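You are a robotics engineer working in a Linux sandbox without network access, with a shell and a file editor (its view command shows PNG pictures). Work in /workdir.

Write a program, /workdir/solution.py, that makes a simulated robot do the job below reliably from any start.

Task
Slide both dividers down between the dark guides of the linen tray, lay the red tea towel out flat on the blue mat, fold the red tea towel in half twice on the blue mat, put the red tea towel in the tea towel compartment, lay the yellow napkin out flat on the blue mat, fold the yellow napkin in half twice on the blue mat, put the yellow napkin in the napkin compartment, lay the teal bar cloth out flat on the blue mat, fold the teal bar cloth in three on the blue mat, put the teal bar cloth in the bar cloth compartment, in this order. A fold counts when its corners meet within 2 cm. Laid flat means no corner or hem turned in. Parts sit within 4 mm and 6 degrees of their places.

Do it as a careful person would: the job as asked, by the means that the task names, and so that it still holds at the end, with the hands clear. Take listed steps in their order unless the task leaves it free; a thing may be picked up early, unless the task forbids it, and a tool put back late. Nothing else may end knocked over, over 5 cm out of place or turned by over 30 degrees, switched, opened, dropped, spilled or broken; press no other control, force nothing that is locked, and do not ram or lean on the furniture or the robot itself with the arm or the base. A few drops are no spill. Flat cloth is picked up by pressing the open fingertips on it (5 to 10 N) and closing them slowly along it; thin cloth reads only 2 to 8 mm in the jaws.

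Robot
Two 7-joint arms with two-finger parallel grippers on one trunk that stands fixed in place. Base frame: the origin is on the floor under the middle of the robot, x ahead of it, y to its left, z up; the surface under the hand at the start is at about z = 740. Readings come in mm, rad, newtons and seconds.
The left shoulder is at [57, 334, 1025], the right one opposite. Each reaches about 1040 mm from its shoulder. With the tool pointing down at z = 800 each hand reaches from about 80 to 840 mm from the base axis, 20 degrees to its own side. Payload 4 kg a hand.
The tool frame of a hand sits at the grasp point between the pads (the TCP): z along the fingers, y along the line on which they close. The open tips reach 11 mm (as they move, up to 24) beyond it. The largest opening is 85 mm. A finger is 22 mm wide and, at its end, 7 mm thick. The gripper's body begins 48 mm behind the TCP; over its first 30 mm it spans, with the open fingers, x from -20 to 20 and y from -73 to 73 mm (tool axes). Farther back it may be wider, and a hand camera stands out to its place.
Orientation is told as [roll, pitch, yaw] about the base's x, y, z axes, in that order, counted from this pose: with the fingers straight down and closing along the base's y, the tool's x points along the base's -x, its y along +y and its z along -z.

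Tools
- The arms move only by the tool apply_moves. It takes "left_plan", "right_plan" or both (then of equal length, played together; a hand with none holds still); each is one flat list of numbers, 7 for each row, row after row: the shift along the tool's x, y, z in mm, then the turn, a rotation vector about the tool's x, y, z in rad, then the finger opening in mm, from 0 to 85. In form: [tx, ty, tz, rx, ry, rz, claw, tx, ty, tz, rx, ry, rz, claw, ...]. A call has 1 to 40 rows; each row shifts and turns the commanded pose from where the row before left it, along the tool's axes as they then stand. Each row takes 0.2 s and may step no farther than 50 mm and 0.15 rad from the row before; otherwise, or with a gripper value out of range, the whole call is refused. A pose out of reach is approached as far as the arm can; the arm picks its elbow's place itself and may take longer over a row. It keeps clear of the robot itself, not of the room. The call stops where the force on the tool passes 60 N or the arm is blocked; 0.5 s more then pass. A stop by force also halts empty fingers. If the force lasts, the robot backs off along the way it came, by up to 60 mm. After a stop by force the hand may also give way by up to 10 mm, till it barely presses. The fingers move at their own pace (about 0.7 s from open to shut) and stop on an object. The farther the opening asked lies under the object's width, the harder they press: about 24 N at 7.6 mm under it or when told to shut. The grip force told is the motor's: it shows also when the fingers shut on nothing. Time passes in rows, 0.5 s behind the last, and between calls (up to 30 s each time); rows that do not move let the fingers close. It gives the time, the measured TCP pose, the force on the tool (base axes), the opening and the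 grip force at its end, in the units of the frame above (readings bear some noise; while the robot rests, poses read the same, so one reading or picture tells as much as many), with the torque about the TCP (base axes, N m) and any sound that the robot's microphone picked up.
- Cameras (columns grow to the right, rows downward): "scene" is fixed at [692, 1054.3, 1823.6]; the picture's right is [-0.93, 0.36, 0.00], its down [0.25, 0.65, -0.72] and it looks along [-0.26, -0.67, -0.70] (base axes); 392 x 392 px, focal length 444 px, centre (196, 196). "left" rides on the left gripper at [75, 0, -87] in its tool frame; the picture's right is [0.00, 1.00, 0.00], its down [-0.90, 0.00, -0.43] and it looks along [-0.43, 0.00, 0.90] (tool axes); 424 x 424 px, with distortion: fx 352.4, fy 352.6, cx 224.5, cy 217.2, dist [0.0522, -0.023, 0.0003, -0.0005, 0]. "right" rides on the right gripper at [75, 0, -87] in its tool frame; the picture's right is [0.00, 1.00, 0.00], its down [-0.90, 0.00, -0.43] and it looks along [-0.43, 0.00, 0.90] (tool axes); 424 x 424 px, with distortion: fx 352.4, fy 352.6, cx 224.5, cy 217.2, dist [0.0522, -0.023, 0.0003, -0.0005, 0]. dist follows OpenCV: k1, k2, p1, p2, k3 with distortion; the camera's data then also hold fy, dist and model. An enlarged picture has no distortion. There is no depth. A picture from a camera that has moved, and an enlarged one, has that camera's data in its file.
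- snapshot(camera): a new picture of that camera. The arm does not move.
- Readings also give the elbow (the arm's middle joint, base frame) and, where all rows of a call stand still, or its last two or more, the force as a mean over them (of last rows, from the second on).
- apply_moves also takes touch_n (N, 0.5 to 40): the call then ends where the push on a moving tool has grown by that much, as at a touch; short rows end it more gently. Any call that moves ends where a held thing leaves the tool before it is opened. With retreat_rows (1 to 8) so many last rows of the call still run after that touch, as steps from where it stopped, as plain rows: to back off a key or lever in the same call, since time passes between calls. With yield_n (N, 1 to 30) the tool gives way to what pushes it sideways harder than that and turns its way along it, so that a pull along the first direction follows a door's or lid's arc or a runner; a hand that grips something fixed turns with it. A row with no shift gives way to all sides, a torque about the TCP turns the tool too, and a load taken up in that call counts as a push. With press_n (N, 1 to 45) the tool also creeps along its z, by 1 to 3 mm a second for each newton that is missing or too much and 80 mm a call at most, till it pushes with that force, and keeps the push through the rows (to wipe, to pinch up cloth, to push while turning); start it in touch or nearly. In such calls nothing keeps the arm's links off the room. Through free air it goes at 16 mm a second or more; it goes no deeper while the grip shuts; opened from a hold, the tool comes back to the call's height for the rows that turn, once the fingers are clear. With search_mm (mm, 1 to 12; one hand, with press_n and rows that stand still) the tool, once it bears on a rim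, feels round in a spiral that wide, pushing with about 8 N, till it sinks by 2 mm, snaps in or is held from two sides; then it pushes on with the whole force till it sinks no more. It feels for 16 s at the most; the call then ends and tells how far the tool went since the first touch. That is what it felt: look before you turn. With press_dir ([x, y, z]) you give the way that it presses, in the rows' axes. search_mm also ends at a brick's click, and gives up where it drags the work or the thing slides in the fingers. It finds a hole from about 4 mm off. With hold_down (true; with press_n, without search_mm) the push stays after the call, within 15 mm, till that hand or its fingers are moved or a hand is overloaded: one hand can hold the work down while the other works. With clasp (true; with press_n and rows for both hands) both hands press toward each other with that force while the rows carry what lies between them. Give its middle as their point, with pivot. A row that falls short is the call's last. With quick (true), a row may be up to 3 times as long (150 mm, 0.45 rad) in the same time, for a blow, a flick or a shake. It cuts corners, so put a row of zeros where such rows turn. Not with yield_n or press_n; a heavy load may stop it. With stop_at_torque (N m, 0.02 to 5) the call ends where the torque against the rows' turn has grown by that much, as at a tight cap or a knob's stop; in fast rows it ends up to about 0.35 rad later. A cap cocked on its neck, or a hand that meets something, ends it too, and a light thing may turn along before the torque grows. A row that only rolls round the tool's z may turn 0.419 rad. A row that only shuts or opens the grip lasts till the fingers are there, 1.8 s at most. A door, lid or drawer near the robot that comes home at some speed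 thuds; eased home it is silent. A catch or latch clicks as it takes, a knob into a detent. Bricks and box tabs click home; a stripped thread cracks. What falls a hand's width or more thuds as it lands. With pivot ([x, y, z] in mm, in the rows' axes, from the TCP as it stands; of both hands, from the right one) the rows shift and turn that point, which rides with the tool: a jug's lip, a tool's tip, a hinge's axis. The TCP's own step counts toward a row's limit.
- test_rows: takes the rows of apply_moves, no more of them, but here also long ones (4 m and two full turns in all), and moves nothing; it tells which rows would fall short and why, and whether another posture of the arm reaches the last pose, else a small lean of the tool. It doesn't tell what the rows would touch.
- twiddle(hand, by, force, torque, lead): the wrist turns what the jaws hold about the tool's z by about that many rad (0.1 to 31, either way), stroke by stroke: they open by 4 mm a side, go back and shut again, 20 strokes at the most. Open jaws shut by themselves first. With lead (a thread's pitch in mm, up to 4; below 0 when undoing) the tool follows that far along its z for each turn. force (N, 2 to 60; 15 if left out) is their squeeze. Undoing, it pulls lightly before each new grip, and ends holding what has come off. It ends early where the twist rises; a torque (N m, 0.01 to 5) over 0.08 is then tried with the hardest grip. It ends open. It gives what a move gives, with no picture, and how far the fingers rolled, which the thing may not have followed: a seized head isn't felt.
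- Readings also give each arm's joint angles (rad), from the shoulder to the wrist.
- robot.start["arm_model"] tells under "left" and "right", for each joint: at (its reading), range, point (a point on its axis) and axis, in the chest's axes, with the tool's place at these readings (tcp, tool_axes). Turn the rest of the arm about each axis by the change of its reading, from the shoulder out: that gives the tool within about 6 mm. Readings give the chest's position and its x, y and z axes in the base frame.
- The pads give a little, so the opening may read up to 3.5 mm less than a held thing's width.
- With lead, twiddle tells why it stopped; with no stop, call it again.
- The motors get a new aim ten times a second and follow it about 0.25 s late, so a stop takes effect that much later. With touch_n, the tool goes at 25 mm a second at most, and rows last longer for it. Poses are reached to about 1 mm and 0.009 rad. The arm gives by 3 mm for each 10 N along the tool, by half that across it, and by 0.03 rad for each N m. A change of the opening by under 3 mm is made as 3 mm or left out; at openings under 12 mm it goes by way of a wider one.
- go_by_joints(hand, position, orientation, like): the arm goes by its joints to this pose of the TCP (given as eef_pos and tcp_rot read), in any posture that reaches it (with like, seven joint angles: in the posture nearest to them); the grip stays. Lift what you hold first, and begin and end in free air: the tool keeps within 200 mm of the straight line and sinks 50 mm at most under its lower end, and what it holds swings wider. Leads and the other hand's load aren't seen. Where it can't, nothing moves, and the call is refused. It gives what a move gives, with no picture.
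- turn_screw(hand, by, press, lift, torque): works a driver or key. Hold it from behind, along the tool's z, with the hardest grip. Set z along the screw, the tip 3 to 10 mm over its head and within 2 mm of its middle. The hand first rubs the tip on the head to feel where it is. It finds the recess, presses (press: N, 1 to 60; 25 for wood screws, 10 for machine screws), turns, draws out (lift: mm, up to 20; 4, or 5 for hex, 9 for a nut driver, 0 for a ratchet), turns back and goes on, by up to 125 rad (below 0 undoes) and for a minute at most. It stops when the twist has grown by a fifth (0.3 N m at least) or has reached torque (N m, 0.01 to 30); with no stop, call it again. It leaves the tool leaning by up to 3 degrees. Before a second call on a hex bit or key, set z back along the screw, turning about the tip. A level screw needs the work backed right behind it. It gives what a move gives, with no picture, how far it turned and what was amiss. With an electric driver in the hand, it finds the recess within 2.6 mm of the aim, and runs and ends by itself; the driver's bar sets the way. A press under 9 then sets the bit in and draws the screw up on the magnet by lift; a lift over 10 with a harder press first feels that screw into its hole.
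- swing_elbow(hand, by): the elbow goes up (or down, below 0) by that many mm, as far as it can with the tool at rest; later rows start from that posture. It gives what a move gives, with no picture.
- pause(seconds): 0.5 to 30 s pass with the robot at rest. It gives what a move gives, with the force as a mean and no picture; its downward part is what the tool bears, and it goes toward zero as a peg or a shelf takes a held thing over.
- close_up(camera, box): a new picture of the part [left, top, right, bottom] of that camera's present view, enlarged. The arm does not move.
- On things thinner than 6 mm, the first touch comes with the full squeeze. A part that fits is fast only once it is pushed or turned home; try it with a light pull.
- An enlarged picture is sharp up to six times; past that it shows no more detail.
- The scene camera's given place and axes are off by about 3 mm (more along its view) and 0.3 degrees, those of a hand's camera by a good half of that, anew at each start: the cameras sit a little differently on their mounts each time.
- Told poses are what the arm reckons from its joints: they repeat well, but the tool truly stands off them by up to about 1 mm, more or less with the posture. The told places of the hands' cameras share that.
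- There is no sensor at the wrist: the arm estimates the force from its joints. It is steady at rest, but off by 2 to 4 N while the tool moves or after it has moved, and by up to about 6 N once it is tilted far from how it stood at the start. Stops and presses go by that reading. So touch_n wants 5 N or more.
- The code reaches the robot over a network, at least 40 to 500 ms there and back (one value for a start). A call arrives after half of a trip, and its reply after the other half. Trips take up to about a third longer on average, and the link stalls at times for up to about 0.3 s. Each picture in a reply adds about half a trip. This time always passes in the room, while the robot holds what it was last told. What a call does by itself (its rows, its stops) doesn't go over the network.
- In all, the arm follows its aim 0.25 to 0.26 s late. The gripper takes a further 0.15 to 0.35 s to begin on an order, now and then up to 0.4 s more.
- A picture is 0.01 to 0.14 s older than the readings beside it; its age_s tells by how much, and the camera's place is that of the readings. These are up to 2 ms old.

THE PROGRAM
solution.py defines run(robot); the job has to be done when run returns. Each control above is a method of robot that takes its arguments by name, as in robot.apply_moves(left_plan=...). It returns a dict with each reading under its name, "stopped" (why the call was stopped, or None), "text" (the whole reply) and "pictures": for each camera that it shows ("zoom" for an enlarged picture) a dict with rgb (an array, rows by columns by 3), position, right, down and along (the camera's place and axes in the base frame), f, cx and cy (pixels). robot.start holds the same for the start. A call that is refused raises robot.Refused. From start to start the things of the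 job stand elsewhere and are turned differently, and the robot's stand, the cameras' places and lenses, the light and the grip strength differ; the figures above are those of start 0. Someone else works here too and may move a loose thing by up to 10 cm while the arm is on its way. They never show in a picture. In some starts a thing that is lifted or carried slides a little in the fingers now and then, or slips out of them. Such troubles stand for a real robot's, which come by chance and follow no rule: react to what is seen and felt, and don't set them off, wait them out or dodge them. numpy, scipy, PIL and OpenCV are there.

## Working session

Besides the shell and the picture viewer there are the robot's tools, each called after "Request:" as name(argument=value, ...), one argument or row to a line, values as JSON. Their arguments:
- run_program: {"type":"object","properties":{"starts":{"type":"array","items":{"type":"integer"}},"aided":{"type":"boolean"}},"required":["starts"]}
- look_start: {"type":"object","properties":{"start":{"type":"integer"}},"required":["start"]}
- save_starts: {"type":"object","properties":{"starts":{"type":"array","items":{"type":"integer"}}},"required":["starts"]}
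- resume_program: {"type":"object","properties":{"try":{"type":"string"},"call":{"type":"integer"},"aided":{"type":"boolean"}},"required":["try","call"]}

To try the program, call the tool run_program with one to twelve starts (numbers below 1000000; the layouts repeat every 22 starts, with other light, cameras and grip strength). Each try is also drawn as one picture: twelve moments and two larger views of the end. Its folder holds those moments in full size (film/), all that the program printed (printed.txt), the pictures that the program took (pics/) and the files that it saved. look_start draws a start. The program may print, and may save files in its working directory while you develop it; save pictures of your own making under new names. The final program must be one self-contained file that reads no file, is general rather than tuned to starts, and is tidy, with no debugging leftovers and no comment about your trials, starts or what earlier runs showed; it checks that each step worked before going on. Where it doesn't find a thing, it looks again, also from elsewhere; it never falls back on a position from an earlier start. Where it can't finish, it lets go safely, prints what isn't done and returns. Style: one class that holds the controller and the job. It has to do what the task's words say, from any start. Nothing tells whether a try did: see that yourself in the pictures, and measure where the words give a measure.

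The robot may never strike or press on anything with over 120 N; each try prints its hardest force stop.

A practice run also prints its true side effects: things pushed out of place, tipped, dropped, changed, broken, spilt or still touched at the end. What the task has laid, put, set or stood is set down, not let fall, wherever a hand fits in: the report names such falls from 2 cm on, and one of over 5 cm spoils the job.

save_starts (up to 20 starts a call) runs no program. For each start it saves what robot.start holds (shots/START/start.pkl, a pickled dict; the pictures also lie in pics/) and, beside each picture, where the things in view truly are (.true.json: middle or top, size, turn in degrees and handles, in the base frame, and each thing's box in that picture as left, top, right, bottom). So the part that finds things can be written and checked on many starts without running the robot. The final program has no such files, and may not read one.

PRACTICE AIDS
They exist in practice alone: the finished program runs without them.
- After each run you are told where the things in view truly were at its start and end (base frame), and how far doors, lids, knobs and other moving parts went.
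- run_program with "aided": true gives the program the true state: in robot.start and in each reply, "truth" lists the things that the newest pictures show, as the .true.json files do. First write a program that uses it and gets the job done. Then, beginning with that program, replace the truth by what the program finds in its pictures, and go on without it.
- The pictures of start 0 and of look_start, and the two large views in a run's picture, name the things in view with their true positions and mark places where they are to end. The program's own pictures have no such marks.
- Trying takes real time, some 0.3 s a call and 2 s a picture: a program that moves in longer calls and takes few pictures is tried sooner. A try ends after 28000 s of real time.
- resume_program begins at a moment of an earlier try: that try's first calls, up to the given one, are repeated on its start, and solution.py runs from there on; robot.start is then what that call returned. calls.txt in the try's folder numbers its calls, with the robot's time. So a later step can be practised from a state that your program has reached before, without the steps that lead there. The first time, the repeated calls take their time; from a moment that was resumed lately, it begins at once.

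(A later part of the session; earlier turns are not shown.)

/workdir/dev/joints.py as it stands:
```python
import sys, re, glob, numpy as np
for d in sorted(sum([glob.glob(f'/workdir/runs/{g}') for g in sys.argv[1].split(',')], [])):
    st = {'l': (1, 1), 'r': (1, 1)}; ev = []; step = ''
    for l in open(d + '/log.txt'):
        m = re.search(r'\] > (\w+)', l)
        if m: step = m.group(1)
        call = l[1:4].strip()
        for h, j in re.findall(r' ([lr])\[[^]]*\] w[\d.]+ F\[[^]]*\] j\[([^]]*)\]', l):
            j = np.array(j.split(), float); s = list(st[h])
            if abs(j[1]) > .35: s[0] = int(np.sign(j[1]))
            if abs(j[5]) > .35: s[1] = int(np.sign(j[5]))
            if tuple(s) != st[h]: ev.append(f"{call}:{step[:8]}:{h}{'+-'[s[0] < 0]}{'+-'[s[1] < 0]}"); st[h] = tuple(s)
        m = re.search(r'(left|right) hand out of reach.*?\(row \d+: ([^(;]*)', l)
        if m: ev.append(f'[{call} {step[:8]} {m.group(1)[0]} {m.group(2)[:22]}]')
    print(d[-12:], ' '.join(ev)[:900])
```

```bash
cd /workdir; cat dev/p3_tray.py; cat dev/dbg.py
```

```text
    # ------------------------------------------------------------------ the tray and its dividers

    def tray_patch(self, pic, places):
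        """The tray's patch on a grid of places, without narrow things beside it (None without it), and the grid's seen part."""
        patch, seen = patch_of(pic, "bamboo", places, self.level + 46)
        if patch is None:
            return None, seen
        step = places[1, 0, 0] - places[0, 0, 0]
        core = patch & (distance_to(~patch & seen) * step > 66)
        near = distance_to(core) * step < 96
        return (patch & near if (patch & near).sum() * step ** 2 > 35000 else None), seen & (near | ~patch)

    def tray_in_scene(self):
        """The tray's box as the scene camera shows it."""
        pic, places = self.picture("scene"), grid(self.tray[:2], 400, 2.0)
        patch, seen = self.tray_patch(pic, places)
        views = [view_of(pic, np.zeros_like(seen) if patch is None else patch, seen, places, self.level + 46)]
        boxes = [fit_box(views, self.tray, TRAY, [0, 1, 3], scales) for scales in ((3,), (40, 12, 4))]
        return max(boxes, key=lambda box: (np.abs(off_box(views, box, TRAY)) < 5).sum())

    def tray_has_moved(self):
        corners = box_corners(self.tray_in_scene(), TRAY)
        return all(np.abs(corners - box_corners(box, TRAY)).max() > 22 for box in (self.tray, self.tray_as_shown))

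    def in_tray(self, along, height):
        return self.tray[:3] + [*along * heading(self.tray[3]), height - TRAY[2] / 2]

    def tray_at(self, middle):
        """The tray's box from a close look at a place, or None; its dark guides tell which way round it stands."""
        for _ in range(3):
            places, views, pics, covered = grid(middle, 420), [], [], []
            for shift, yaw in ((-40, -OUTWARD), (40, np.pi - OUTWARD)):
                self.travel(eased({"right": pose_at(middle + [0, shift], self.level + 400, yaw)})[0], 85)
                pics.append(self.picture("right"))
                patch, seen = self.tray_patch(pics[-1], places)
                if patch is None:
                    return None
                views.append(view_of(pics[-1], patch, seen, places, self.level + 46))
                covered.append(places[patch])
            centre, size, turn = cv2.minAreaRect(np.vstack(covered).astype(np.float32))
            tray = np.array([*centre, self.level + 22, np.radians(turn + 90 * (size[0] < size[1])), 0, 0])
            tray = fit_box(views, tray, TRAY, [0, 1, 3], (15, 4))
            if np.linalg.norm(tray[:2] - middle) < 50 and (np.abs(off_box(views, tray, TRAY)) < 3).mean() > 0.6:
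                posts = np.array([[slot + a, b] for slot in SLOTS for a in (-7, 7) for b in (-136, 136)]) @ box_axes(tray)[:2, :2].T
                light = [np.median([sample(pic, (tray[:2] + way * posts)[None], tray[2])[0][0, :, 2] for pic in pics]) for way in (1, -1)]
                return tray + [0, 0, 0, np.pi * (light[0] > light[1]), 0, 0]
            middle = tray[:2]
        return None

    def find_tray(self):
        for middle in self.sightings(lambda pic, places: self.tray_patch(pic, places)[0]):
            self.tray = self.tray_at(middle)
            if self.tray is not None:
                self.tray_as_shown = self.tray_in_scene()
                return
        raise Stuck("the linen tray is not to be seen")

    def strips_in(self, pic, places):
        """The long patches of bamboo outside the tray on a grid of places, and the grid's seen part."""
        tint, seen = sample(pic, places, self.level + 24)
        step = places[1, 0, 0] - places[0, 0, 0]
        off_tray = off_box([(pic["position"], self.level + 24, places.reshape(-1, 2))], self.tray, TRAY).reshape(seen.shape)
        seen &= off_tray > 4 + 4 * step
        yellow = colour_masks(tint, "yellow")[1] & seen & (tint[..., 2] > np.log(60))
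        seen &= distance_to(ndimage.binary_opening(yellow)) * step > 30
        bamboo = colour_masks(tint, "bamboo")[0]
        shaded = self.on_mat(places, -20) & (tint[..., 1] < 0.02) & (distance_to(bamboo) * step < 18)
        labels = ndimage.label((bamboo | shaded) & seen, np.ones((3, 3)))[0]
        long = [k + 1 for k, spans in enumerate(ndimage.find_objects(labels)) if max(s.stop - s.start for s in spans) * step > 60]
        return np.where(np.isin(labels, long), labels, 0), seen

    def dividers_in(self, pics, middle):
        """The boxes of the dividers that the pictures show."""
        places, views, guesses, found = grid(middle, 280, 0.8), [], [], []
        for pic in pics:
            labels, seen = self.strips_in(pic, places)
            views.append(view_of(pic, labels > 0, seen, places, self.level + 24))
            for label in np.unique(labels)[1:]:
                centre, size, turn = cv2.minAreaRect(places[labels == label].astype(np.float32))
                yaw = np.radians(turn + 90 * (size[0] < size[1]))
                if max(size) > 200:
                    guesses += [np.array([*centre + across * normal(heading(yaw)), self.level + z, yaw, 0, roll])
                                for across in np.arange(-(min(size) // 16), min(size) // 16 + 1) * 8
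                                for z, roll in ((22, 0), (21, np.pi / 2), (3, np.pi / 2), (16, 1), (16, -1))]

        def worth(box, leeway):
            off = off_box(views, box, DIVIDER)
            return (np.abs(off) < leeway).sum() - 2 * (off < -2 * leeway).sum()

        while guesses and len(found) < 2:
            guesses.sort(key=lambda box: -worth(box, 4))
            box = max((fit_box(views, box, DIVIDER, list(range(6)), (6, 1.5)) for box in guesses[:6]), key=lambda box: worth(box, 1.5))
            if worth(box, 1.5) < 60 * len(pics):
                break
            if abs(wrapped(box[5], np.pi)) < 0.2 and abs(box[4]) < 0.05:
                upright = np.r_[box[:2], self.level + (20 if self.on_mat(box[:2]) else 24), box[3], 0, 0]
                box = fit_box(views, upright, DIVIDER, [0, 1, 3], (2,))
            slid = box + np.arange(-16, 16.1, 0.5)[:, None] * np.r_[box_axes(box)[:, 0], 0, 0, 0]
            worths = np.array([worth(box, 2) for box in slid])
            box = np.average(slid, 0, np.exp((worths - worths.max()) / 4))
            found.append(box)
            views = without(views, off_box(views, box, DIVIDER) < 3)
        return found

    def find_dividers(self, near):
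        """The dividers that are not in the tray, sought first at a place if one is given."""
        def spotted(pic, places):
            labels = self.strips_in(pic, places)[0] * (np.linalg.norm(places - self.mat, axis=2) < 560)
            labels *= places[..., 0] > self.mat[0] - MAT_SIZE[0] / 2
            return main_part(labels, labels > 0) if labels.any() else None

        for middle in itertools.chain([] if near is None else [near], self.sightings(spotted)):
            for _ in range(2):
                pics = []
                for shift in (-110, 30):
                    self.travel(self.view_poses(HANDS, middle + [shift, 0], 110, 290), 85)
                    pics += [self.picture(hand) for hand in HANDS]
                found = self.dividers_in(pics, middle)
                if not found:
                    break
                if np.linalg.norm(found[0][:2] - middle) < 90:
                    return found
                middle = found[0][:2]
        raise Stuck("a divider is not to be seen")

    @staticmethod
    def lie_of(box):
        """Whether a divider stands on its edge, and its axis that points up."""
        axes = box_axes(box)
        standing = bool(abs(axes[2, 2]) > 0.8)
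        up = axes[:, 2 if standing else 1]
        return standing, up * np.sign(up[2])

    @staticmethod
    def holding(hold, centre, yaw, tilt=0.0):
        """The pose of a hand that holds a divider on edge, off its middle and leaning along it."""
        offset, lean = hold
        return pose_at(centre[:2] + offset * heading(yaw), centre[2] + 2 - offset * tilt, yaw, (lean + tilt) * heading(yaw))

    def plan_hold(self, hand, box, goal, across):
        """How a hand can take a divider from its box to a goal: (cost, hold, pose that takes it, yaw at the goal), or None."""
        standing, up = self.lie_of(box)
        options = sorted((abs(offset) / 130 + abs(lean) + 12 * tip, (offset, lean), tip)
                         for offset, lean, tip in itertools.product((0, 40, -40, 80, -80), (0, 0.2, -0.2, 0.4, -0.4), (0, 0.06, 0.12, 0.2)))
        for (cost, hold, tip), yaw, later in itertools.product(options, yaws_across(hand, box[:2], normal(heading(box[3]))),
                                                               yaws_across(hand, goal[:2], across)):
            side = normal(heading(yaw))
            tip *= np.sign(side @ (SHOULDER[hand] - box[:3])[:2])
            take = shifted(self.holding(hold, box[:3] - 9 * (not standing) * up, yaw, up[:2] @ heading(yaw)),
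                           [*22 * tip * side * standing, 0, 0, *side * (tip + np.arcsin(side @ up[:2]) * (not standing))])
            poses = [shifted(pose, [0, 0, z]) for pose in (take, self.holding(hold, goal, later)) for z in (0, 75)]
            if all(faults({hand: pose}).max() < 6 and wrist_room(hand, pose) > 0.25 for pose in poses):
                return cost, hold, take, later
        return None

    def take_divider(self, hand, box, pose):
        """Grip a divider and draw it up.  True if the hand has it."""
        standing = self.lie_of(box)[0]
        opening, width = (26, DIVIDER[1]) if standing else (56, DIVIDER[2])
        if not self.travel(eased({hand: shifted(pose, [0, 0, 110]), OTHER[hand]: self.rest_pose(OTHER[hand])})[0], opening):
            return False
        pic, places = self.picture(hand), grid(box[:2], 150, 0.8)
        labels, seen = self.strips_in(pic, places)
        if (np.abs(off_box([view_of(pic, labels > 0, seen, places, self.level + 24)], box, DIVIDER)) < 3).sum() < 50:
            return False
        self.move({hand: shifted(pose, [0, 0, 30])})
        if not self.move({hand: pose}, step=6, touch_n=7):
            if self.pose(hand)[2] > pose[2] + 9:
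                return False
            self.nudge([hand], [0, 0, 3])
        self.set_fingers([hand], 0)
        if abs(self.width(hand) - width) > 5:
            self.let_go([hand], opening)
            return False
        return self.move({hand: shifted(pose, [0, 0, 45])}, eased({hand: at_height(pose, self.level + 105)})[0], step=25) and self.holds([hand])

    def bring_divider(self, hand, hold, centre, yaw):
        """Carry the held divider level to a place."""
        now = self.pose(hand)
        first = now[:3] - [*hold[0] * heading(now[3]), 0]
        return self.move(*[eased({hand: self.holding(hold, first + share * (centre - first), now[3] + share * (yaw - now[3]))})[0]
                           for share in np.linspace(0, 1, 2 + int(abs(yaw - now[3]) / 0.5))[1:]])

    def stand_divider(self, hand, hold, spot, yaw):
        """Set the held divider down on its edge."""
        pose = self.holding(hold, spot, yaw)
        if self.bring_divider(hand, hold, spot + [0, 0, 85], yaw) and self.move({hand: shifted(pose, [0, 0, 35])}):
            self.move({hand: shifted(pose, [0, 0, -8])}, step=5, touch_n=8)
            self.set_fingers([hand], 0, 0, 0, press_n=5)
        self.let_go([hand], 30)

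    def turn_on_edge(self, giver, offset, spot):
        """Pass a divider that is held flat to the other hand, which takes it by its faces; gives that hand's hold."""
        taker = OTHER[giver]
        centre, along = spot + [0, 0, 90], np.array([1., 0.])
        yaws = {hand: yaws_across(hand, centre[:2], normal(along))[0] for hand in HANDS}
        grips = {giver: offset * heading(yaws[giver])}
        grips[taker] = grips[giver] - 70 * np.copysign(1, grips[giver] @ along) * along
        ups = {hand: np.array([0, SIDE[hand], 1]) / np.sqrt(2) for hand in HANDS}

        def at(hand, back):
            tips = centre + [*grips[hand], 0] + back * ups[hand]
            return pose_at(tips, tips[2], yaws[hand], (0, SIDE[hand] * np.pi / 4))

        self.set_fingers([taker], 40)
        if not (self.move({giver: at(giver, -5)}) and self.move({taker: at(taker, 150)}, {taker: at(taker, 40)})
                and self.move({taker: at(taker, 2)}, step=6, touch_n=7)):
            return None
        self.set_fingers([taker], 0)
        if not self.holds([taker]):
            return None
        self.set_fingers([giver], 60)
        self.move({giver: at(giver, 150)}, {giver: self.rest_pose(giver)})
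        return grips[taker] @ heading(yaws[taker]), 0.0

    def slide_in(self, hold, seat, yaw):
        """Lower the held divider between its guides, one end first.  True if it is home."""
        def at(shift, height, tilt):
            return {"right": self.holding(hold, seat + [*shift * heading(yaw), height], yaw, tilt)}

        if not (self.bring_divider("right", hold, seat + [0, 0, 85], yaw) and self.move(at(-1.5, 62, 0.07))) or self.tray_has_moved():
            return False
        for first in (-1.5, -5.5):
            self.move(at(first, 39, 0.07), step=5, touch_n=8)
            if self.pose("right")[2] < at(first, 44, 0.07)["right"][2]:
                break
            self.move(at(first, 58, 0.07), at(first - 4, 58, 0.07))
        self.move(at(first, 39, 0.07))
        free = self.force("right")
        for shift in np.arange(first + 1.5, 9, 1.25):
            self.move(at(shift, 39, 0.07))
            if (free - self.force("right"))[:2] @ heading(yaw) > 4:
                break
        shift = (self.pose("right")[:2] - at(0, 39, 0.07)["right"][:2]) @ heading(yaw) - 2.2
        self.move(at(shift, 39, 0.07), at(shift, 24, 0), at(shift, -8, 0), step=5, touch_n=9)
        if self.holds(["right"]):
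            self.set_fingers(["right"], 0, 0, 0, press_n=8)
        if self.holds(["right"]) and self.pose("right")[2] > seat[2] + 12:
            self.nudge(["right"], [0, 0, 60], step=25)
            return False
        self.let_go(["right"], 26)
        if not self.is_seated(seat, yaw):
            return False
        self.tray[:2] += np.clip(shift, -3, 3) * heading(yaw)
        return True

    def is_seated(self, seat, yaw):
        """Feel whether a divider's top edge is level with the rim near both of its ends."""
        for way in (1, -1):
            pose = self.holding((90 * way, 0), seat + [0, 0, DIVIDER[2] / 2 - 2], yaw)
            self.travel(eased({"right": shifted(pose, [0, 0, 45])}, 20)[0], 0)
            missed = self.move(eased({"right": shifted(pose, [0, 0, -7])}, 20)[0], step=5, touch_n=8)
            height = self.pose("right")[2] - pose[2]
            self.nudge(["right"], [0, 0, 50])
            if missed or abs(height) > 4.5:
                return False
        return True

    def fit_divider(self, slot):
        """Bring a divider from wherever it is, and however it lies, between the guides of a slot."""
        spot = np.array([self.mat[0], np.clip(-60, self.mat[1] - 90, self.mat[1] + 90), self.level + 20])
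        near = None
        for attempt in range(12):
            if attempt % 4 == 3 or self.tray_has_moved():
                self.find_tray()
            seat, across = self.in_tray(slot, 28), heading(self.tray[3])
            found = self.find_dividers(near)
            if len(found) == 2 and not self.obstacles:
                self.obstacles = [footprint(np.r_[(found[0] + found[1])[:3] / 2, found[0][3], 0, 0], np.array([180, 100, 20]))]
            box = min(found, key=lambda box: box[0] + 200 * (not self.lie_of(box)[0]))
            near, standing = box[:2], self.lie_of(box)[0]
            errands = [("right", seat, 0)] * standing + [("left", spot, 1), ("right", spot, 1.1)]
            plans = [(plan[0] + price, hand, goal, *plan[1:]) for hand, goal, price in errands
                     for plan in [self.plan_hold(hand, box, goal, across)] if plan]
            if not plans:
                raise Stuck("a divider is out of reach")
            _, hand, goal, hold, pose, yaw = min(plans, key=lambda plan: plan[0])
            if not self.take_divider(hand, box, pose):
                continue
            if not standing:
                hold, hand = self.turn_on_edge(hand, hold[0], spot), OTHER[hand]
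                yaw = yaws_across(hand, spot[:2], across)[0]
                if hold is None:
                    self.give_up_hold(HANDS)
                    near = spot[:2]
                    continue
            if goal is seat and self.slide_in(hold, seat, yaw):
                return
            near = None
            if self.holds([hand]):
                self.stand_divider(hand, hold, spot, yaw)
                near = spot[:2]
        raise Stuck("a divider does not go between its guides")
"""Logging wrapper around the job class (development only)."""
import os, time, pickle, traceback, functools
import numpy as np
import job
from job import *
np.set_printoptions(precision=2, suppress=True, linewidth=200)
def short(v):
        if 'outline' in v: return f"<shape area {v['area']} whole {v['whole']} mid {np.round(v['middle'])}>"
        if 'rgb' in v: return '<pic>'
        return '{' + ', '.join(f'{k}: {short(x)}' for k, x in v.items()) + '}'
    if isinstance(v, (list, tuple)): return '[' + ', '.join(short(x) for x in v[:8]) + ']'
    if isinstance(v, (float, np.floating)): return f'{v:.2f}'
    return str(v)
class Spy:
    def __init__(s, robot, owner): s._r = robot; s._o = owner; s.start = robot.start; s.Refused = robot.Refused; s.calls = 0
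    def __getattr__(s, name):
        f = getattr(s._r, name)
        def call(**kw):
            s.calls += 1
            try: r = f(**kw)
            except s.Refused as e:
                s._o.log('REFUSED', name, e); raise
            if r.get('pictures') and r.get('truth'): s._o.truth = r['truth']
            if name not in ('snapshot', 'close_up'):
                notes = [l[:170] for l in r['text'].split('\n') if not l.startswith(('left_', 'right_', 'time_s', 'chest', 'every row')) and 'joints allow' not in l]
                n = max([len(kw.get(h + '_plan', [])) // 7 for h in HANDS])
                hs = [h for h in HANDS if h + '_plan' in kw or kw.get('hand') == h]
                st = [f"{h[0]}{np.round(r[h + '_eef_pos']).astype(int)} w{r[h + '_gripper_width']} F{np.round(r[h + '_force'], 1)} j{np.round(r[h + '_joint angles'], 1)}" for h in hs if h + '_eef_pos' in r]
                if 'time_s' in r: s._o.now = r['time_s']
                s._o.log('    .', name[:5], n, {k: v for k, v in kw.items() if k in ('touch_n', 'press_n', 'quick', 'yield_n', 'search_mm')} or '', *st, *notes)
            return r
        return call
TRACE = "choose_corner take_tip do_cloth is_put_away hang_up take_corner hand_over trace_hem lay_out open_in_air find_cloth scoop lift_in_half fold_end_over fold_in_three carry_strip slide carry find_mat fetch drag_out lay_by_two stretch pinch look_at_mat spread fold fold_over give_up_hold put_away fit_divider tray_at dividers_in take_divider stand_divider turn_on_edge slide_in is_seated tray_has_moved".split()
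class Debug(LinenJob):
    def __init__(s, robot):
        s.t0 = time.time(); s.now = 0; s.truth = robot.start.get('truth'); s.nshot = 0; s.depth = 0; s.stack = []
        super().__init__(Spy(robot, s))
        for name in dir(LinenJob):
            if name in TRACE: setattr(s, name, s.traced(name, getattr(s, name)))
    def traced(s, name, f):
        def g(*a, **k):
            s.log('>', name, *[short(x[0] if isinstance(x, list) and x and isinstance(x[0], dict) else x) for x in a]); s.stack.append(name)
            try: r = f(*a, **k)
            finally: s.stack.pop()
            if name == 'look_at_mat' and r:
                s.log('  T', s.true(a[0], True))
                with open(f'look{s.nshot:03d}.pkl', 'wb') as fh: pickle.dump(dict(colour=a[0], shape={k: v for k, v in r.items() if k != 'pic'}, truth=s.true(a[0]), level=s.level, mat=s.mat, shots=(s.nshot - 1, s.nshot)), fh)
            if name == 'look_at_mat' and r:
                q, m = quad_of(r['outline']); s.log('  Q', np.round(q).astype(int).tolist(), 'sides', np.round(np.linalg.norm(q - np.roll(q, 1, 0), axis=1)), 'misfit %.1f' % m, 'blunt', np.array([np.linalg.norm(r['outline'] - c, axis=1).min() for c in q]).round(1))
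            elif r is not None: s.log('<', name, short(r))
            return r
        return g
    def true(s, name, brief=False):
        r = [t for t in s.truth or [] if name in t['name']]
        if not r: return None
        return (r[0].get('lies_open'), r[0].get('top_z'), np.array(r[0]['own_corners']).astype(int).tolist()) if brief else r[0]
    def log(s, *a):
        with open('log.txt', 'a') as f: print(f"[{getattr(getattr(s, 'robot', None), 'calls', 0):3d} {s.now:5.0f} {time.time() - s.t0:4.0f}]", *a, file=f)
    def develop(s, pic, camera):
        out = super().develop(pic, camera); s.nshot += 1
        with open(f"shot{s.nshot:03d}_{s.stack[-1] if s.stack else ''}.pkl", 'wb') as f:
            pickle.dump(dict(pic={k: v for k, v in out.items() if k != 'tint'}, truth=s.truth, level=s.level, mat=s.mat, pose={h: s.pose(h) for h in HANDS}), f)
        return out
def start_number(): return int(os.getcwd().split('start')[-1].split('_')[0])
def guarded(c, f):
    try: f()
    except Exception as e:
        c.log('EXC', traceback.format_exc()); print('EXC', repr(e))

def save_state(c):
    with open('state.pkl', 'wb') as f: pickle.dump({k: getattr(c, k) for k in ('mat', 'mat_turn', 'level', 'mount', 'tray', 'obstacles')}, f)
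def load_state(c, run):
    c.__dict__.update({k: v for k, v in pickle.load(open(f'/workdir/runs/{run}/state.pkl', 'rb')).items() if k != 'tray_in_scene'}); c.tray_as_shown = c.tray

def peek(c, tag, cams):
    import cv2
    ims = []
    for cam in cams:
        r = c.robot.snapshot(camera=cam); ims.append(cv2.resize(r['pictures'][cam]['rgb'], (424, 424)))
    c.npeek = getattr(c, 'npeek', 0) + 1
    if len(cams) == 1 and cams[0] in HANDS:
        p = r['pictures'][cams[0]]; u = np.array([p['right'][2], p['down'][2]])
        if np.linalg.norm(u) > .45: ims = [np.ascontiguousarray(np.rot90(ims[0], int(np.round(np.arctan2(u[0], -u[1]) / (np.pi / 2)))))]
    im = np.clip(np.vstack(ims) * 1.3, 0, 255).astype(np.uint8); cv2.putText(im, tag, (5, 20), 0, .7, (255, 255, 255), 2)
    cv2.imwrite(f'peek{c.npeek:02d}.png', im[..., ::-1])

def zoom(c, hand, P, tag, half=55, yaw=None, lean=0.5, height=60):
    """Close look at point P from a slant."""
    import cv2
    yaw = SIDE[hand] * OUTWARD if yaw is None else yaw
    cam = -heading(yaw)
    pose = pose_at(np.asarray(P[:2]) + cam * 75, c.level + height, yaw, lean * cam)
    c.travel(eased({hand: pose})[0], 85)
    r = c.robot.snapshot(camera=hand); pic = r['pictures'][hand]
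    u = project(pic, np.array([P[0], P[1], c.level + 5.]))
    s = half * pic['f'] / np.linalg.norm(pic['position'] - [P[0], P[1], c.level])
    M = np.array([[2 * s / 424, 0, u[0] - s], [0, 2 * s / 424, u[1] - s]])
    im = cv2.warpAffine(pic['rgb'], M, (424, 424), flags=cv2.WARP_INVERSE_MAP | cv2.INTER_CUBIC)
    c.npeek = getattr(c, 'npeek', 0) + 1
    im = np.clip(im * 1.3, 0, 255).astype(np.uint8); cv2.putText(im, tag, (5, 25), 0, .9, (255, 255, 255), 2)
    cv2.imwrite(f'peek{c.npeek:02d}.png', im[..., ::-1])
def corners(c, colour, cam='scene'):
    c.robot.snapshot(camera=cam); return np.array(c.true(colour)['own_corners'])
def shear(q):
    a = q[1] - q[0] + q[2] - q[3]; b = q[3] - q[0] + q[2] - q[1]; return np.degrees(np.arcsin(unit(a[:2]) @ unit(b[:2])))
def report(c, colour, tag):
    s = c.look_at_mat(colour); T = c.true(colour); P = np.array(T['own_corners']); q = quad_of(s['outline'])[0]
    d = np.linalg.norm(P[:, None, :2] - P[None, :, :2], axis=2)
    c.log('RES', tag, P.astype(int).tolist(), 'top', T['top_z'], 'open', T['lies_open'], 'shear %.1f' % shear(q) if T['lies_open'] > .7 else np.sort(d + 999 * np.eye(4), 1)[:, 0].round() if T['lies_open'] > .4 else d.max().round())
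    return q
def pk(c, colour, tag, cams=HANDS): peek(c, tag, cams); c.log('PK', tag, c.true(colour, True), c.width('left'), c.width('right'))
X, Y = np.array([1., 0]), np.array([0, 1.])
def truth_setup(c, robot):
    def rect(t): return cv2.boxPoints((tuple(t['centre'][:2]), tuple(t['size'][:2]), t['yaw']))
    T = {t['name']: t for t in robot.start['truth']}
    c.obstacles = [rect(T[k]) for k in ('divider rest',) if k in T] + [rect(t) for t in robot.start['truth'] if t['name'] == 'bamboo divider']
    for h in HANDS: c.take_posture(h)
    c.find_mat(); c.tray = c.tray_as_shown = np.r_[c.mat + [85, -420], 764, 0, 0, 0]; save_state(c)
def final(c, colour):
    c.travel(c.view_poses(['right'], c.compartment(colour), 30, 200), 85); pk(c, colour, 'view', ['right'])
    P = np.array(c.true(colour)['own_corners']); c.log('RES put', P.astype(int).tolist(), np.linalg.norm(P[:, None, :2] - P[None, :, :2], axis=2).max().round(), np.linalg.norm(P[:, None] - P[None], axis=2).max().round())
def hooks(c, colour, tags):
    def hook(tag):
        step = c.stack[0] if c.stack else ''
        if (step, tag) in tags or tag in tags: pk(c, colour, step[:5] + ' ' + tag, ['right' if step == 'carry' else 'left'])
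        return True
    c.hook = hook

def local(c, hand):
    P = np.array(c.true(c.colour)['own_corners']); p = c.pose(hand); L = (P - p[:3]) @ axes_of(p); k = np.linalg.norm(L, axis=1).argmin()
    return f"{hand[0]} w{c.width(hand)} c{k} {np.round(L[k]).astype(int).tolist()}"
def air_hooks(c, colour, peeks=('at tip', 'enter', 'down')):
    c.colour = colour
    def hook(tag, *a):
        if tag == 'view':
            with open(f'view{c.nshot:03d}.pkl', 'wb') as f: pickle.dump(a, f)
        elif tag == 'tip':
            P = np.array(c.true(colour)['own_corners']); k = np.linalg.norm(P - a[0], axis=1).argmin()
            c.log('RES tip', a[0].round(), 'c%d' % k, 'err', (a[0] - P[k]).round(), 'miss %.1f mf %.2f cost %.2f risk %.2f turn %.2f' % a[1:], 'z', np.sort(P[:, 2]).round())
        elif tag == 'choice': c.log('RES', tag, *[short(x) for x in a])
        elif tag == 'taut': peek(c, tag, HANDS); c.log('RES taut', short(a[0]), *[local(c, h) for h in HANDS])
        elif tag in ('at tip', 'slid', 'enter', 'over', 'down'):
            cam = a[0] if a else 'scene'
            if tag in peeks: peek(c, tag, [cam])
            elif tag == 'slid':
                c.log('RES slid', c.width(cam), round(c.pose(cam)[1] - c.pose(OTHER[cam])[1])); return True
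            else: return True
            c.log('RES', tag, *[local(c, h) for h in (HANDS if tag in ('down', 'over') else [OTHER[cam]] if tag == 'enter' else [cam])], c.true(colour, True))
        return True
    c.hook = hook


class TimeUp(Exception): pass
def flow_hooks(c, limit, peeks=('at tip', 'down', 'in', 'end')):
    """Hooks for whole-flow batches; no new spreading attempt begins after the limit."""
    def spread_of(P, pairs=False):
        d = np.linalg.norm(P[:, None, :2] - P[None, :, :2], axis=2)
        return np.sort(d + 999 * np.eye(4), 1)[:, 0].round() if pairs else d.max().round()
    def hook(tag, *a):
        colour = c.colour
        if tag == 'view':
            with open(f'view{c.nshot:03d}.pkl', 'wb') as f: pickle.dump(a, f)
        elif tag == 'tip':
            P = np.array(c.true(colour)['own_corners']); k = np.linalg.norm(P - a[0], axis=1).argmin()
            c.log('tip', a[0].round(), 'c%d' % k, 'err', (a[0] - P[k]).round(), 'miss %.1f mf %.2f cost %.2f risk %.2f turn %.2f' % a[1:], 'z', np.sort(P[:, 2]).round())
        elif tag == 'choice': c.log('RES', tag, *[short(x) for x in a])
        elif tag == 'taut': c.log('RES taut', short(a[0]))
        elif tag == 'slid': c.log('slid', c.width(a[0]), round(c.pose(a[0])[1] - c.pose(OTHER[a[0]])[1]))
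        elif tag == 'ends': c.log('RES ends', *[short(np.round(x).astype(int).tolist()) for x in a], c.true(colour, True))
        elif tag == 'held': c.log('RES held', a[0], c.width(a[0]), c.reading[a[0] + '_grasp_force'])
        elif tag == 'put':
            P = np.array(c.true(colour)['own_corners']); c.log('RES put', colour, *[short(x) for x in a], c.true(colour, True), 'spread', spread_of(P))
        elif tag == 'stage':
            T = c.true(colour); P = np.array(T['own_corners']) if T else np.zeros((4, 3))
            c.log('RES stage', colour, a[0] if a[1] is not None else 'none', c.true(colour, True), 'pairs', spread_of(P, True), 'spread', spread_of(P))
        if tag in peeks and c.truth is not None:
            step = c.stack[-1] if tag != 'in' else c.stack[-2]
            cams = [a[0]] if a else HANDS if tag == 'down' else ['right' if step == 'carry' else 'left']
            for cam in cams: peek(c, f'{step[:7]} {tag}', [cam])
            c.log('PK', c.npeek, step, tag, *[local(c, h) for h in cams], c.true(colour, True))
        return True
    c.hook = hook
    inner, do = c.open_in_air, c.do_cloth
    def open_in_air(shape, colour):
        if c.now > limit: raise TimeUp
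        return inner(shape, colour)
    def do_cloth(colour):
        c.colour = colour; return do(colour)
    c.open_in_air, c.do_cloth = open_in_air, do_cloth
```

```bash
cd /workdir; nproc; free -g | head -2
```

```text
2
               total        used        free      shared  buff/cache   available
Mem:               3           0           3           0           0           3
```

```bash
cd /workdir; cat dev/sum.sh; cat dev/peeks.py; for d in runs/063_*; do echo $d; grep -E "> carry |RES put|> slide|> fold_end_over" $d/log.txt | cut -c1-200; done
```

```text
#!/bin/bash
# sum.sh RUN starts...
r=$1; shift
for n in "$@"; do echo "=== $n"; grep -E "RES (choice|stage|put|held|time)|< (hang_up|take_tip False|hand_over False|lay_out False|choose_corner None)|trace_hem|> (do_cloth|give_up)|PK .* (at tip|down)|left the tool|EXC|REFUSED" /workdir/runs/${r}_start$n/log.txt | sed -e 's/spot: \[[^]]*\], //' -e 's/yaw: [-0-9.]*, //' | awk '/at tip|lay_out down/{sub(/\(0\.[0-9]+.*/,"")} /left the tool/{$0=substr($0,1,16) " LEFT THE TOOL"} {print}' | awk '/do_cloth/{p=1} p' | sed -E 's/^\[ *([0-9]+) +([0-9]+) +[0-9]+\]/\1 \2/' | cut -c1-170; done
"""peeks.py RUNGLOB regex cols size : tile the peeks whose PK log lines match."""
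import sys, re; sys.path.insert(0, '/workdir/dev')
from show import *
ims = []; size = int(sys.argv[4])
for d in sorted(sum([glob.glob(f'/workdir/runs/{g}') for g in sys.argv[1].split(',')], [])):
    for l in open(d + '/log.txt'):
        m = re.search(r'PK (\d+) (.*)', l)
        if m and re.search(sys.argv[2], m.group(2)):
            n = int(m.group(1))
            for k in ([n - 1, n] if ' down ' in l else [n]):
                im = cv2.resize(cv2.imread(f'{d}/peek{k:02d}.png')[..., ::-1], (size, size)); cv2.putText(im, f'{d[-2:]}/{k}', (5, size - 8), 0, .6, (0, 255, 0), 2); ims.append(im)
            if len(sys.argv) > 5: print(d[-2:], m.group(0)[:int(sys.argv[5])])
tile(ims, int(sys.argv[3]))
runs/063_start104
[ 39    77   71] > slide_in [0, -0.20] [ 585.04 -410.55  768.  ] -4.71
[ 73   124  120] > slide_in [0, -0.40] [ 404.04 -410.3   768.  ] -4.71
[181   394  694] > fold_end_over red [[ 318.28  241.67]
[210   440  809] > slide [[ 311.24   33.64]
[220   460  832] > carry red [[311.24 120.28]
[246   508  968] RES put red -2.46 [-7.3  12.77] 0.70 (0.27, 766.0, [[589, -464, 766], [589, -470, 757], [589, -502, 751], [590, -500, 749]]) spread 38.0
runs/063_start107
[ 39    80   74] > slide_in [0, 0] [ 535.04 -410.54  768.  ] -4.71
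[ 78   139  135] > slide_in [0, 0] [ 354.04 -411.44  768.  ] -4.71
runs/063_start108
[ 39    85   84] > slide_in [0, 0] [ 586.37 -410.42  768.  ] -4.71
[136   294  341] > slide_in [0, 0] [ 405.35 -409.74  768.  ] -4.71
[320   768 1463] > fold_end_over red [[ 309.45 -167.71]
[349   825 1589] > slide [[ 309.47   35.35]
[359   849 1622] > carry red [[308.94 119.47]
[385   909 1758] RES put red -10.61 [-6.93  7.61] 0.83 (0.27, 767.0, [[600, -472, 749], [607, -479, 750], [611, -501, 750], [646, -486, 749]]) spread 48.0
runs/063_start109
[ 39    90   88] > slide_in [0, -0.20] [ 586.1  -410.59  768.  ] -4.71
[ 75   148  150] > slide_in [0, -0.40] [ 405.1  -408.54  768.  ] -4.71
[176   380  679] > fold_end_over yellow [[318.31 -73.16]
[205   433  787] > carry yellow [[317.74  59.52]
[229   480  898] > carry yellow [[285.95 -63.72]
[254   527  996] > carry yellow [[250.04 -44.79]
runs/063_start110
[ 39    80   83] > slide_in [0, -0.20] [ 585.45 -409.39  768.  ] -4.71
[ 74   136  140] > slide_in [0, -0.40] [ 404.45 -407.08  768.  ] -4.71
[294   706 1324] > fold_end_over red [[ 314.77 -171.41]
[324   758 1450] > slide [[ 305.3    26.73]
[334   779 1484] > slide [[ 306.09  113.24]
[344   798 1509] > slide [[ 306.85  113.92]
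[354   818 1533] > carry red [[307.73 128.22]
runs/063_start112
[ 39    76   78] > slide_in [0, 0] [ 585.69 -410.59  768.  ] -4.72
[ 94   161  169] > slide_in [0, 0] [ 404.7  -407.29  768.  ] -4.72
[355   649 1294] > fold_end_over red [[ 325.03 -169.93]
[384   693 1405] > slide [[ 314.23   31.8 ]
[394   712 1430] > carry red [[314.82 116.12]
[420   759 1574] RES put red -8.44 [-17.8  -25.01] 0.54 (0.26, 795.0, [[589, -492, 750], [598, -491, 751], [604, -490, 753], [602, -477, 755]]) spread 20.0
runs/063_start113
[ 39    77   75] > slide_in [0, 0] [ 585.85 -511.62  768.  ] -4.71
[ 74   127  130] > slide_in [0, 0] [ 404.86 -508.99  768.  ] -4.71
[178   336  595] > fold_end_over yellow [[ 322.06   92.35]
[207   378  685] > carry yellow [[ 316.53  -52.  ]
[233   422  804] RES put yellow 3.61 [ 1.48 17.88] 0.95 (0.25, 768.0, [[422, -535, 749], [419, -515, 754], [417, -519, 749], [425, -519, 750]]) spread 20.0
runs/063_start114
[ 39    95   86] > slide_in [0, 0] [ 584.92 -510.97  768.  ] -4.71
[ 54   126  116] > slide_in [0, -0.20] [ 584.92 -510.97  768.  ] -4.71
[ 89   190  183] > slide_in [0, 0] [ 584.92 -510.97  768.  ] -4.71
runs/063_start115
[ 39    79   79] > slide_in [0, 0] [ 585.93 -510.03  768.  ] -4.72
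[ 71   127  134] > slide_in [0, -0.20] [ 404.93 -510.89  768.  ] -4.72
[184   395  695] > fold_end_over yellow [[ 321.   -176.97]
[214   442  804] > carry yellow [[ 311.86  -56.2 ]
[239   481  888] > carry yellow [[ 278.58 -186.22]
[264   523  978] > carry yellow [[ 260.97 -170.72]
[289   562 1062] > carry yellow [[ 204.5  -138.14]
runs/063_start117
[ 39    80   81] > slide_in [0, 0] [ 635.64 -461.08  768.  ] -4.71
[ 73   135  144] > slide_in [0, -0.40] [ 454.64 -460.09  768.  ] -4.71
[200   387  758] > fold_end_over yellow [[ 372.34  150.07]
[229   431  865] > carry yellow [[ 363.56   -1.35]
[255   476  984] RES put yellow 14.99 [-4.37 28.57] 0.99 (0.26, 782.0, [[474, -464, 760], [462, -450, 749], [460, -447, 749], [511, -417, 749]]) spread 60.0
[341   663 1389] > fold_end_over yellow [[ 367.07  144.45]
[370   706 1490] > carry yellow [[ 363.26   -0.36]
[396   754 1630] RES put yellow -9.50 [-4.54 -1.95] 0.87 (0.26, 770.0, [[471, -474, 750], [465, -465, 749], [468, -465, 754], [474, -473, 752]]) spread 12.0
runs/063_start118
[ 39    79   81] > slide_in [0, 0] [ 584.53 -460.14  768.  ] -4.71
[ 75   133  145] > slide_in [0, 0] [ 403.53 -456.95  768.  ] -4.71
[250   586 1133] > fold_end_over red [[ 317.51  186.87]
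[280   632 1227] > slide [[ 321.61  -23.46]
[290   652 1253] > slide [[ 321.43   58.75]
[300   670 1272] > carry red [[ 321.48   68.21]
[327   720 1410] RES put red -8.54 [ 8.34 23.14] 0.96 (0.29, 811.0, [[589, -368, 749], [608, -532, 754], [609, -566, 754], [618, -563, 752]]) spread 199.0
runs/063_start119
[ 39    74   75] > slide_in [0, 0] [ 584.63 -410.33  768.  ] -4.71
[ 74   126  131] > slide_in [0, -0.20] [ 403.63 -408.5   768.  ] -4.71
[170   332  572] > fold_end_over yellow [[317.18 -69.84]
[200   380  675] > carry yellow [[308.18  60.02]
[227   429  805] RES put yellow 6.51 [13.5 16.5] 1.09 (0.27, 771.0, [[407, -394, 749], [434, -412, 766], [408, -417, 749], [407, -416, 749]]) spread 32.0
```

```bash
cd /workdir; grep -n -B6 -A3 REFUSED runs/063_start107/log.txt | cut -c1-330; python3 dev/joints.py '063_*' | cut -c1-220 | head -50
```

```text
492-[391   649 1079]     . apply 7  l[ 400  412 1066] w50.0 F[-0.1 -3.6 -0.6] j[-1.3  0.4 -1.5  1.7 -2.7 -1.4  1.3]
493-[392   650 1080]     . apply 2  r[377 -72 822] w42.3 F[ 0.  -0.3  2.6] j[ 3.1 -0.9  2.   2.   1.   1.  -3.1] right hand out of reach, approached as far as the arm can: row 1 (row 1: joint 1, 7 at its end (1 is at the shoulder); short by 11.0 mm and 0.017 rad)
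494-[393   652 1080]     . apply 1  r[377 -72 822] w50.4 F[ 0.3 -0.1  2.2] j[ 3.1 -0.9  2.   2.   1.   1.  -3.1]
495-[394   653 1081]     . apply 3  r[376 -72 903] w50.4 F[-0.4  0.  -0.1] j[ 3.  -0.8  1.9  1.9  0.8  1.1 -2.9]
496-[395   656 1083]     . apply 9  r[ 401 -401 1065] w50.4 F[-0.2  1.1 -0.1] j[ 1.9 -0.7  1.3  1.7  0.7  1.7 -2.2]
497-[396   657 1084]     . apply 1  l[ 400  410 1066] w85.0 F[ 0.2 -2.7 -0.8] j[-1.3  0.4 -1.5  1.7 -2.7 -1.5  1.3] r[ 401 -400 1065] w50.4 F[-0.7  0.6  0.1] j[ 1.9 -0.7  1.3  1.7  0.7  1.7 -2.2]
498:[397   657 1085] REFUSED go_by_joints it found no way there; nothing moved
499-[397   657 1085] EXC Traceback (most recent call last):
500-  File "/workdir/dev/dbg.py", line 67, in guarded
501-    try: f()
063_start104 290:hand_ove:l-+ [331 give_up_ l joint 1 at its end ]
063_start107 266:trace_he:r-+ 284:look_at_:l+- [287 pinch r joint 1, 7 at its end ] [289 pinch r joint 1, 7 at its end ] [293 give_up_ r joint 1, 7 at its end ] [300 pinch r joint 1, 7 at its end ] [302 pinch r joint 1, 
063_start108 
063_start109 242:pinch:r+- [249 pinch r joint 4 at its end ] [250 look_at_ r joint 4 at its end ] [255 scoop r joint 4 at its end ] [256 scoop r joint 4 at its end ] 259:scoop:r++ [261 scoop r joint 4 at its end ] 262:sc
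063_start110 140:hand_ove:l-+ 141:hand_ove:l++ 169:hand_ove:r-+ 170:trace_he:r++ 279:stretch:r+- [376 pinch r joint 6, 7 at its end ] 387:look_at_:r++
063_start112 
063_start113 200:pinch:l+- [238 pinch l joint 7 at its end ] [239 pinch l joint 7 at its end ] [241 pinch l joint 6, 7 at its end ] [244 pinch l joint 6, 7 at its end ] [245 pinch l joint 6, 7 at its end ] [247 give_up_ 
063_start114 
063_start115 278:pinch:r+- [278 pinch r joint 4 at its end ] [280 pinch r joint 4 at its end ] [284 pinch r joint 4 at its end ] [290 scoop r joint 4 at its end ] [291 scoop r joint 4 at its end ] [296 scoop r joint 4 at
063_start117 322:stretch:l+- 327:look_at_:l++
063_start118 
063_start119 387:hand_ove:r-+ 388:trace_he:r++ 482:hand_ove:r-+ 483:hand_ove:r++ 531:hand_ove:l-+ 532:hand_ove:l++
```

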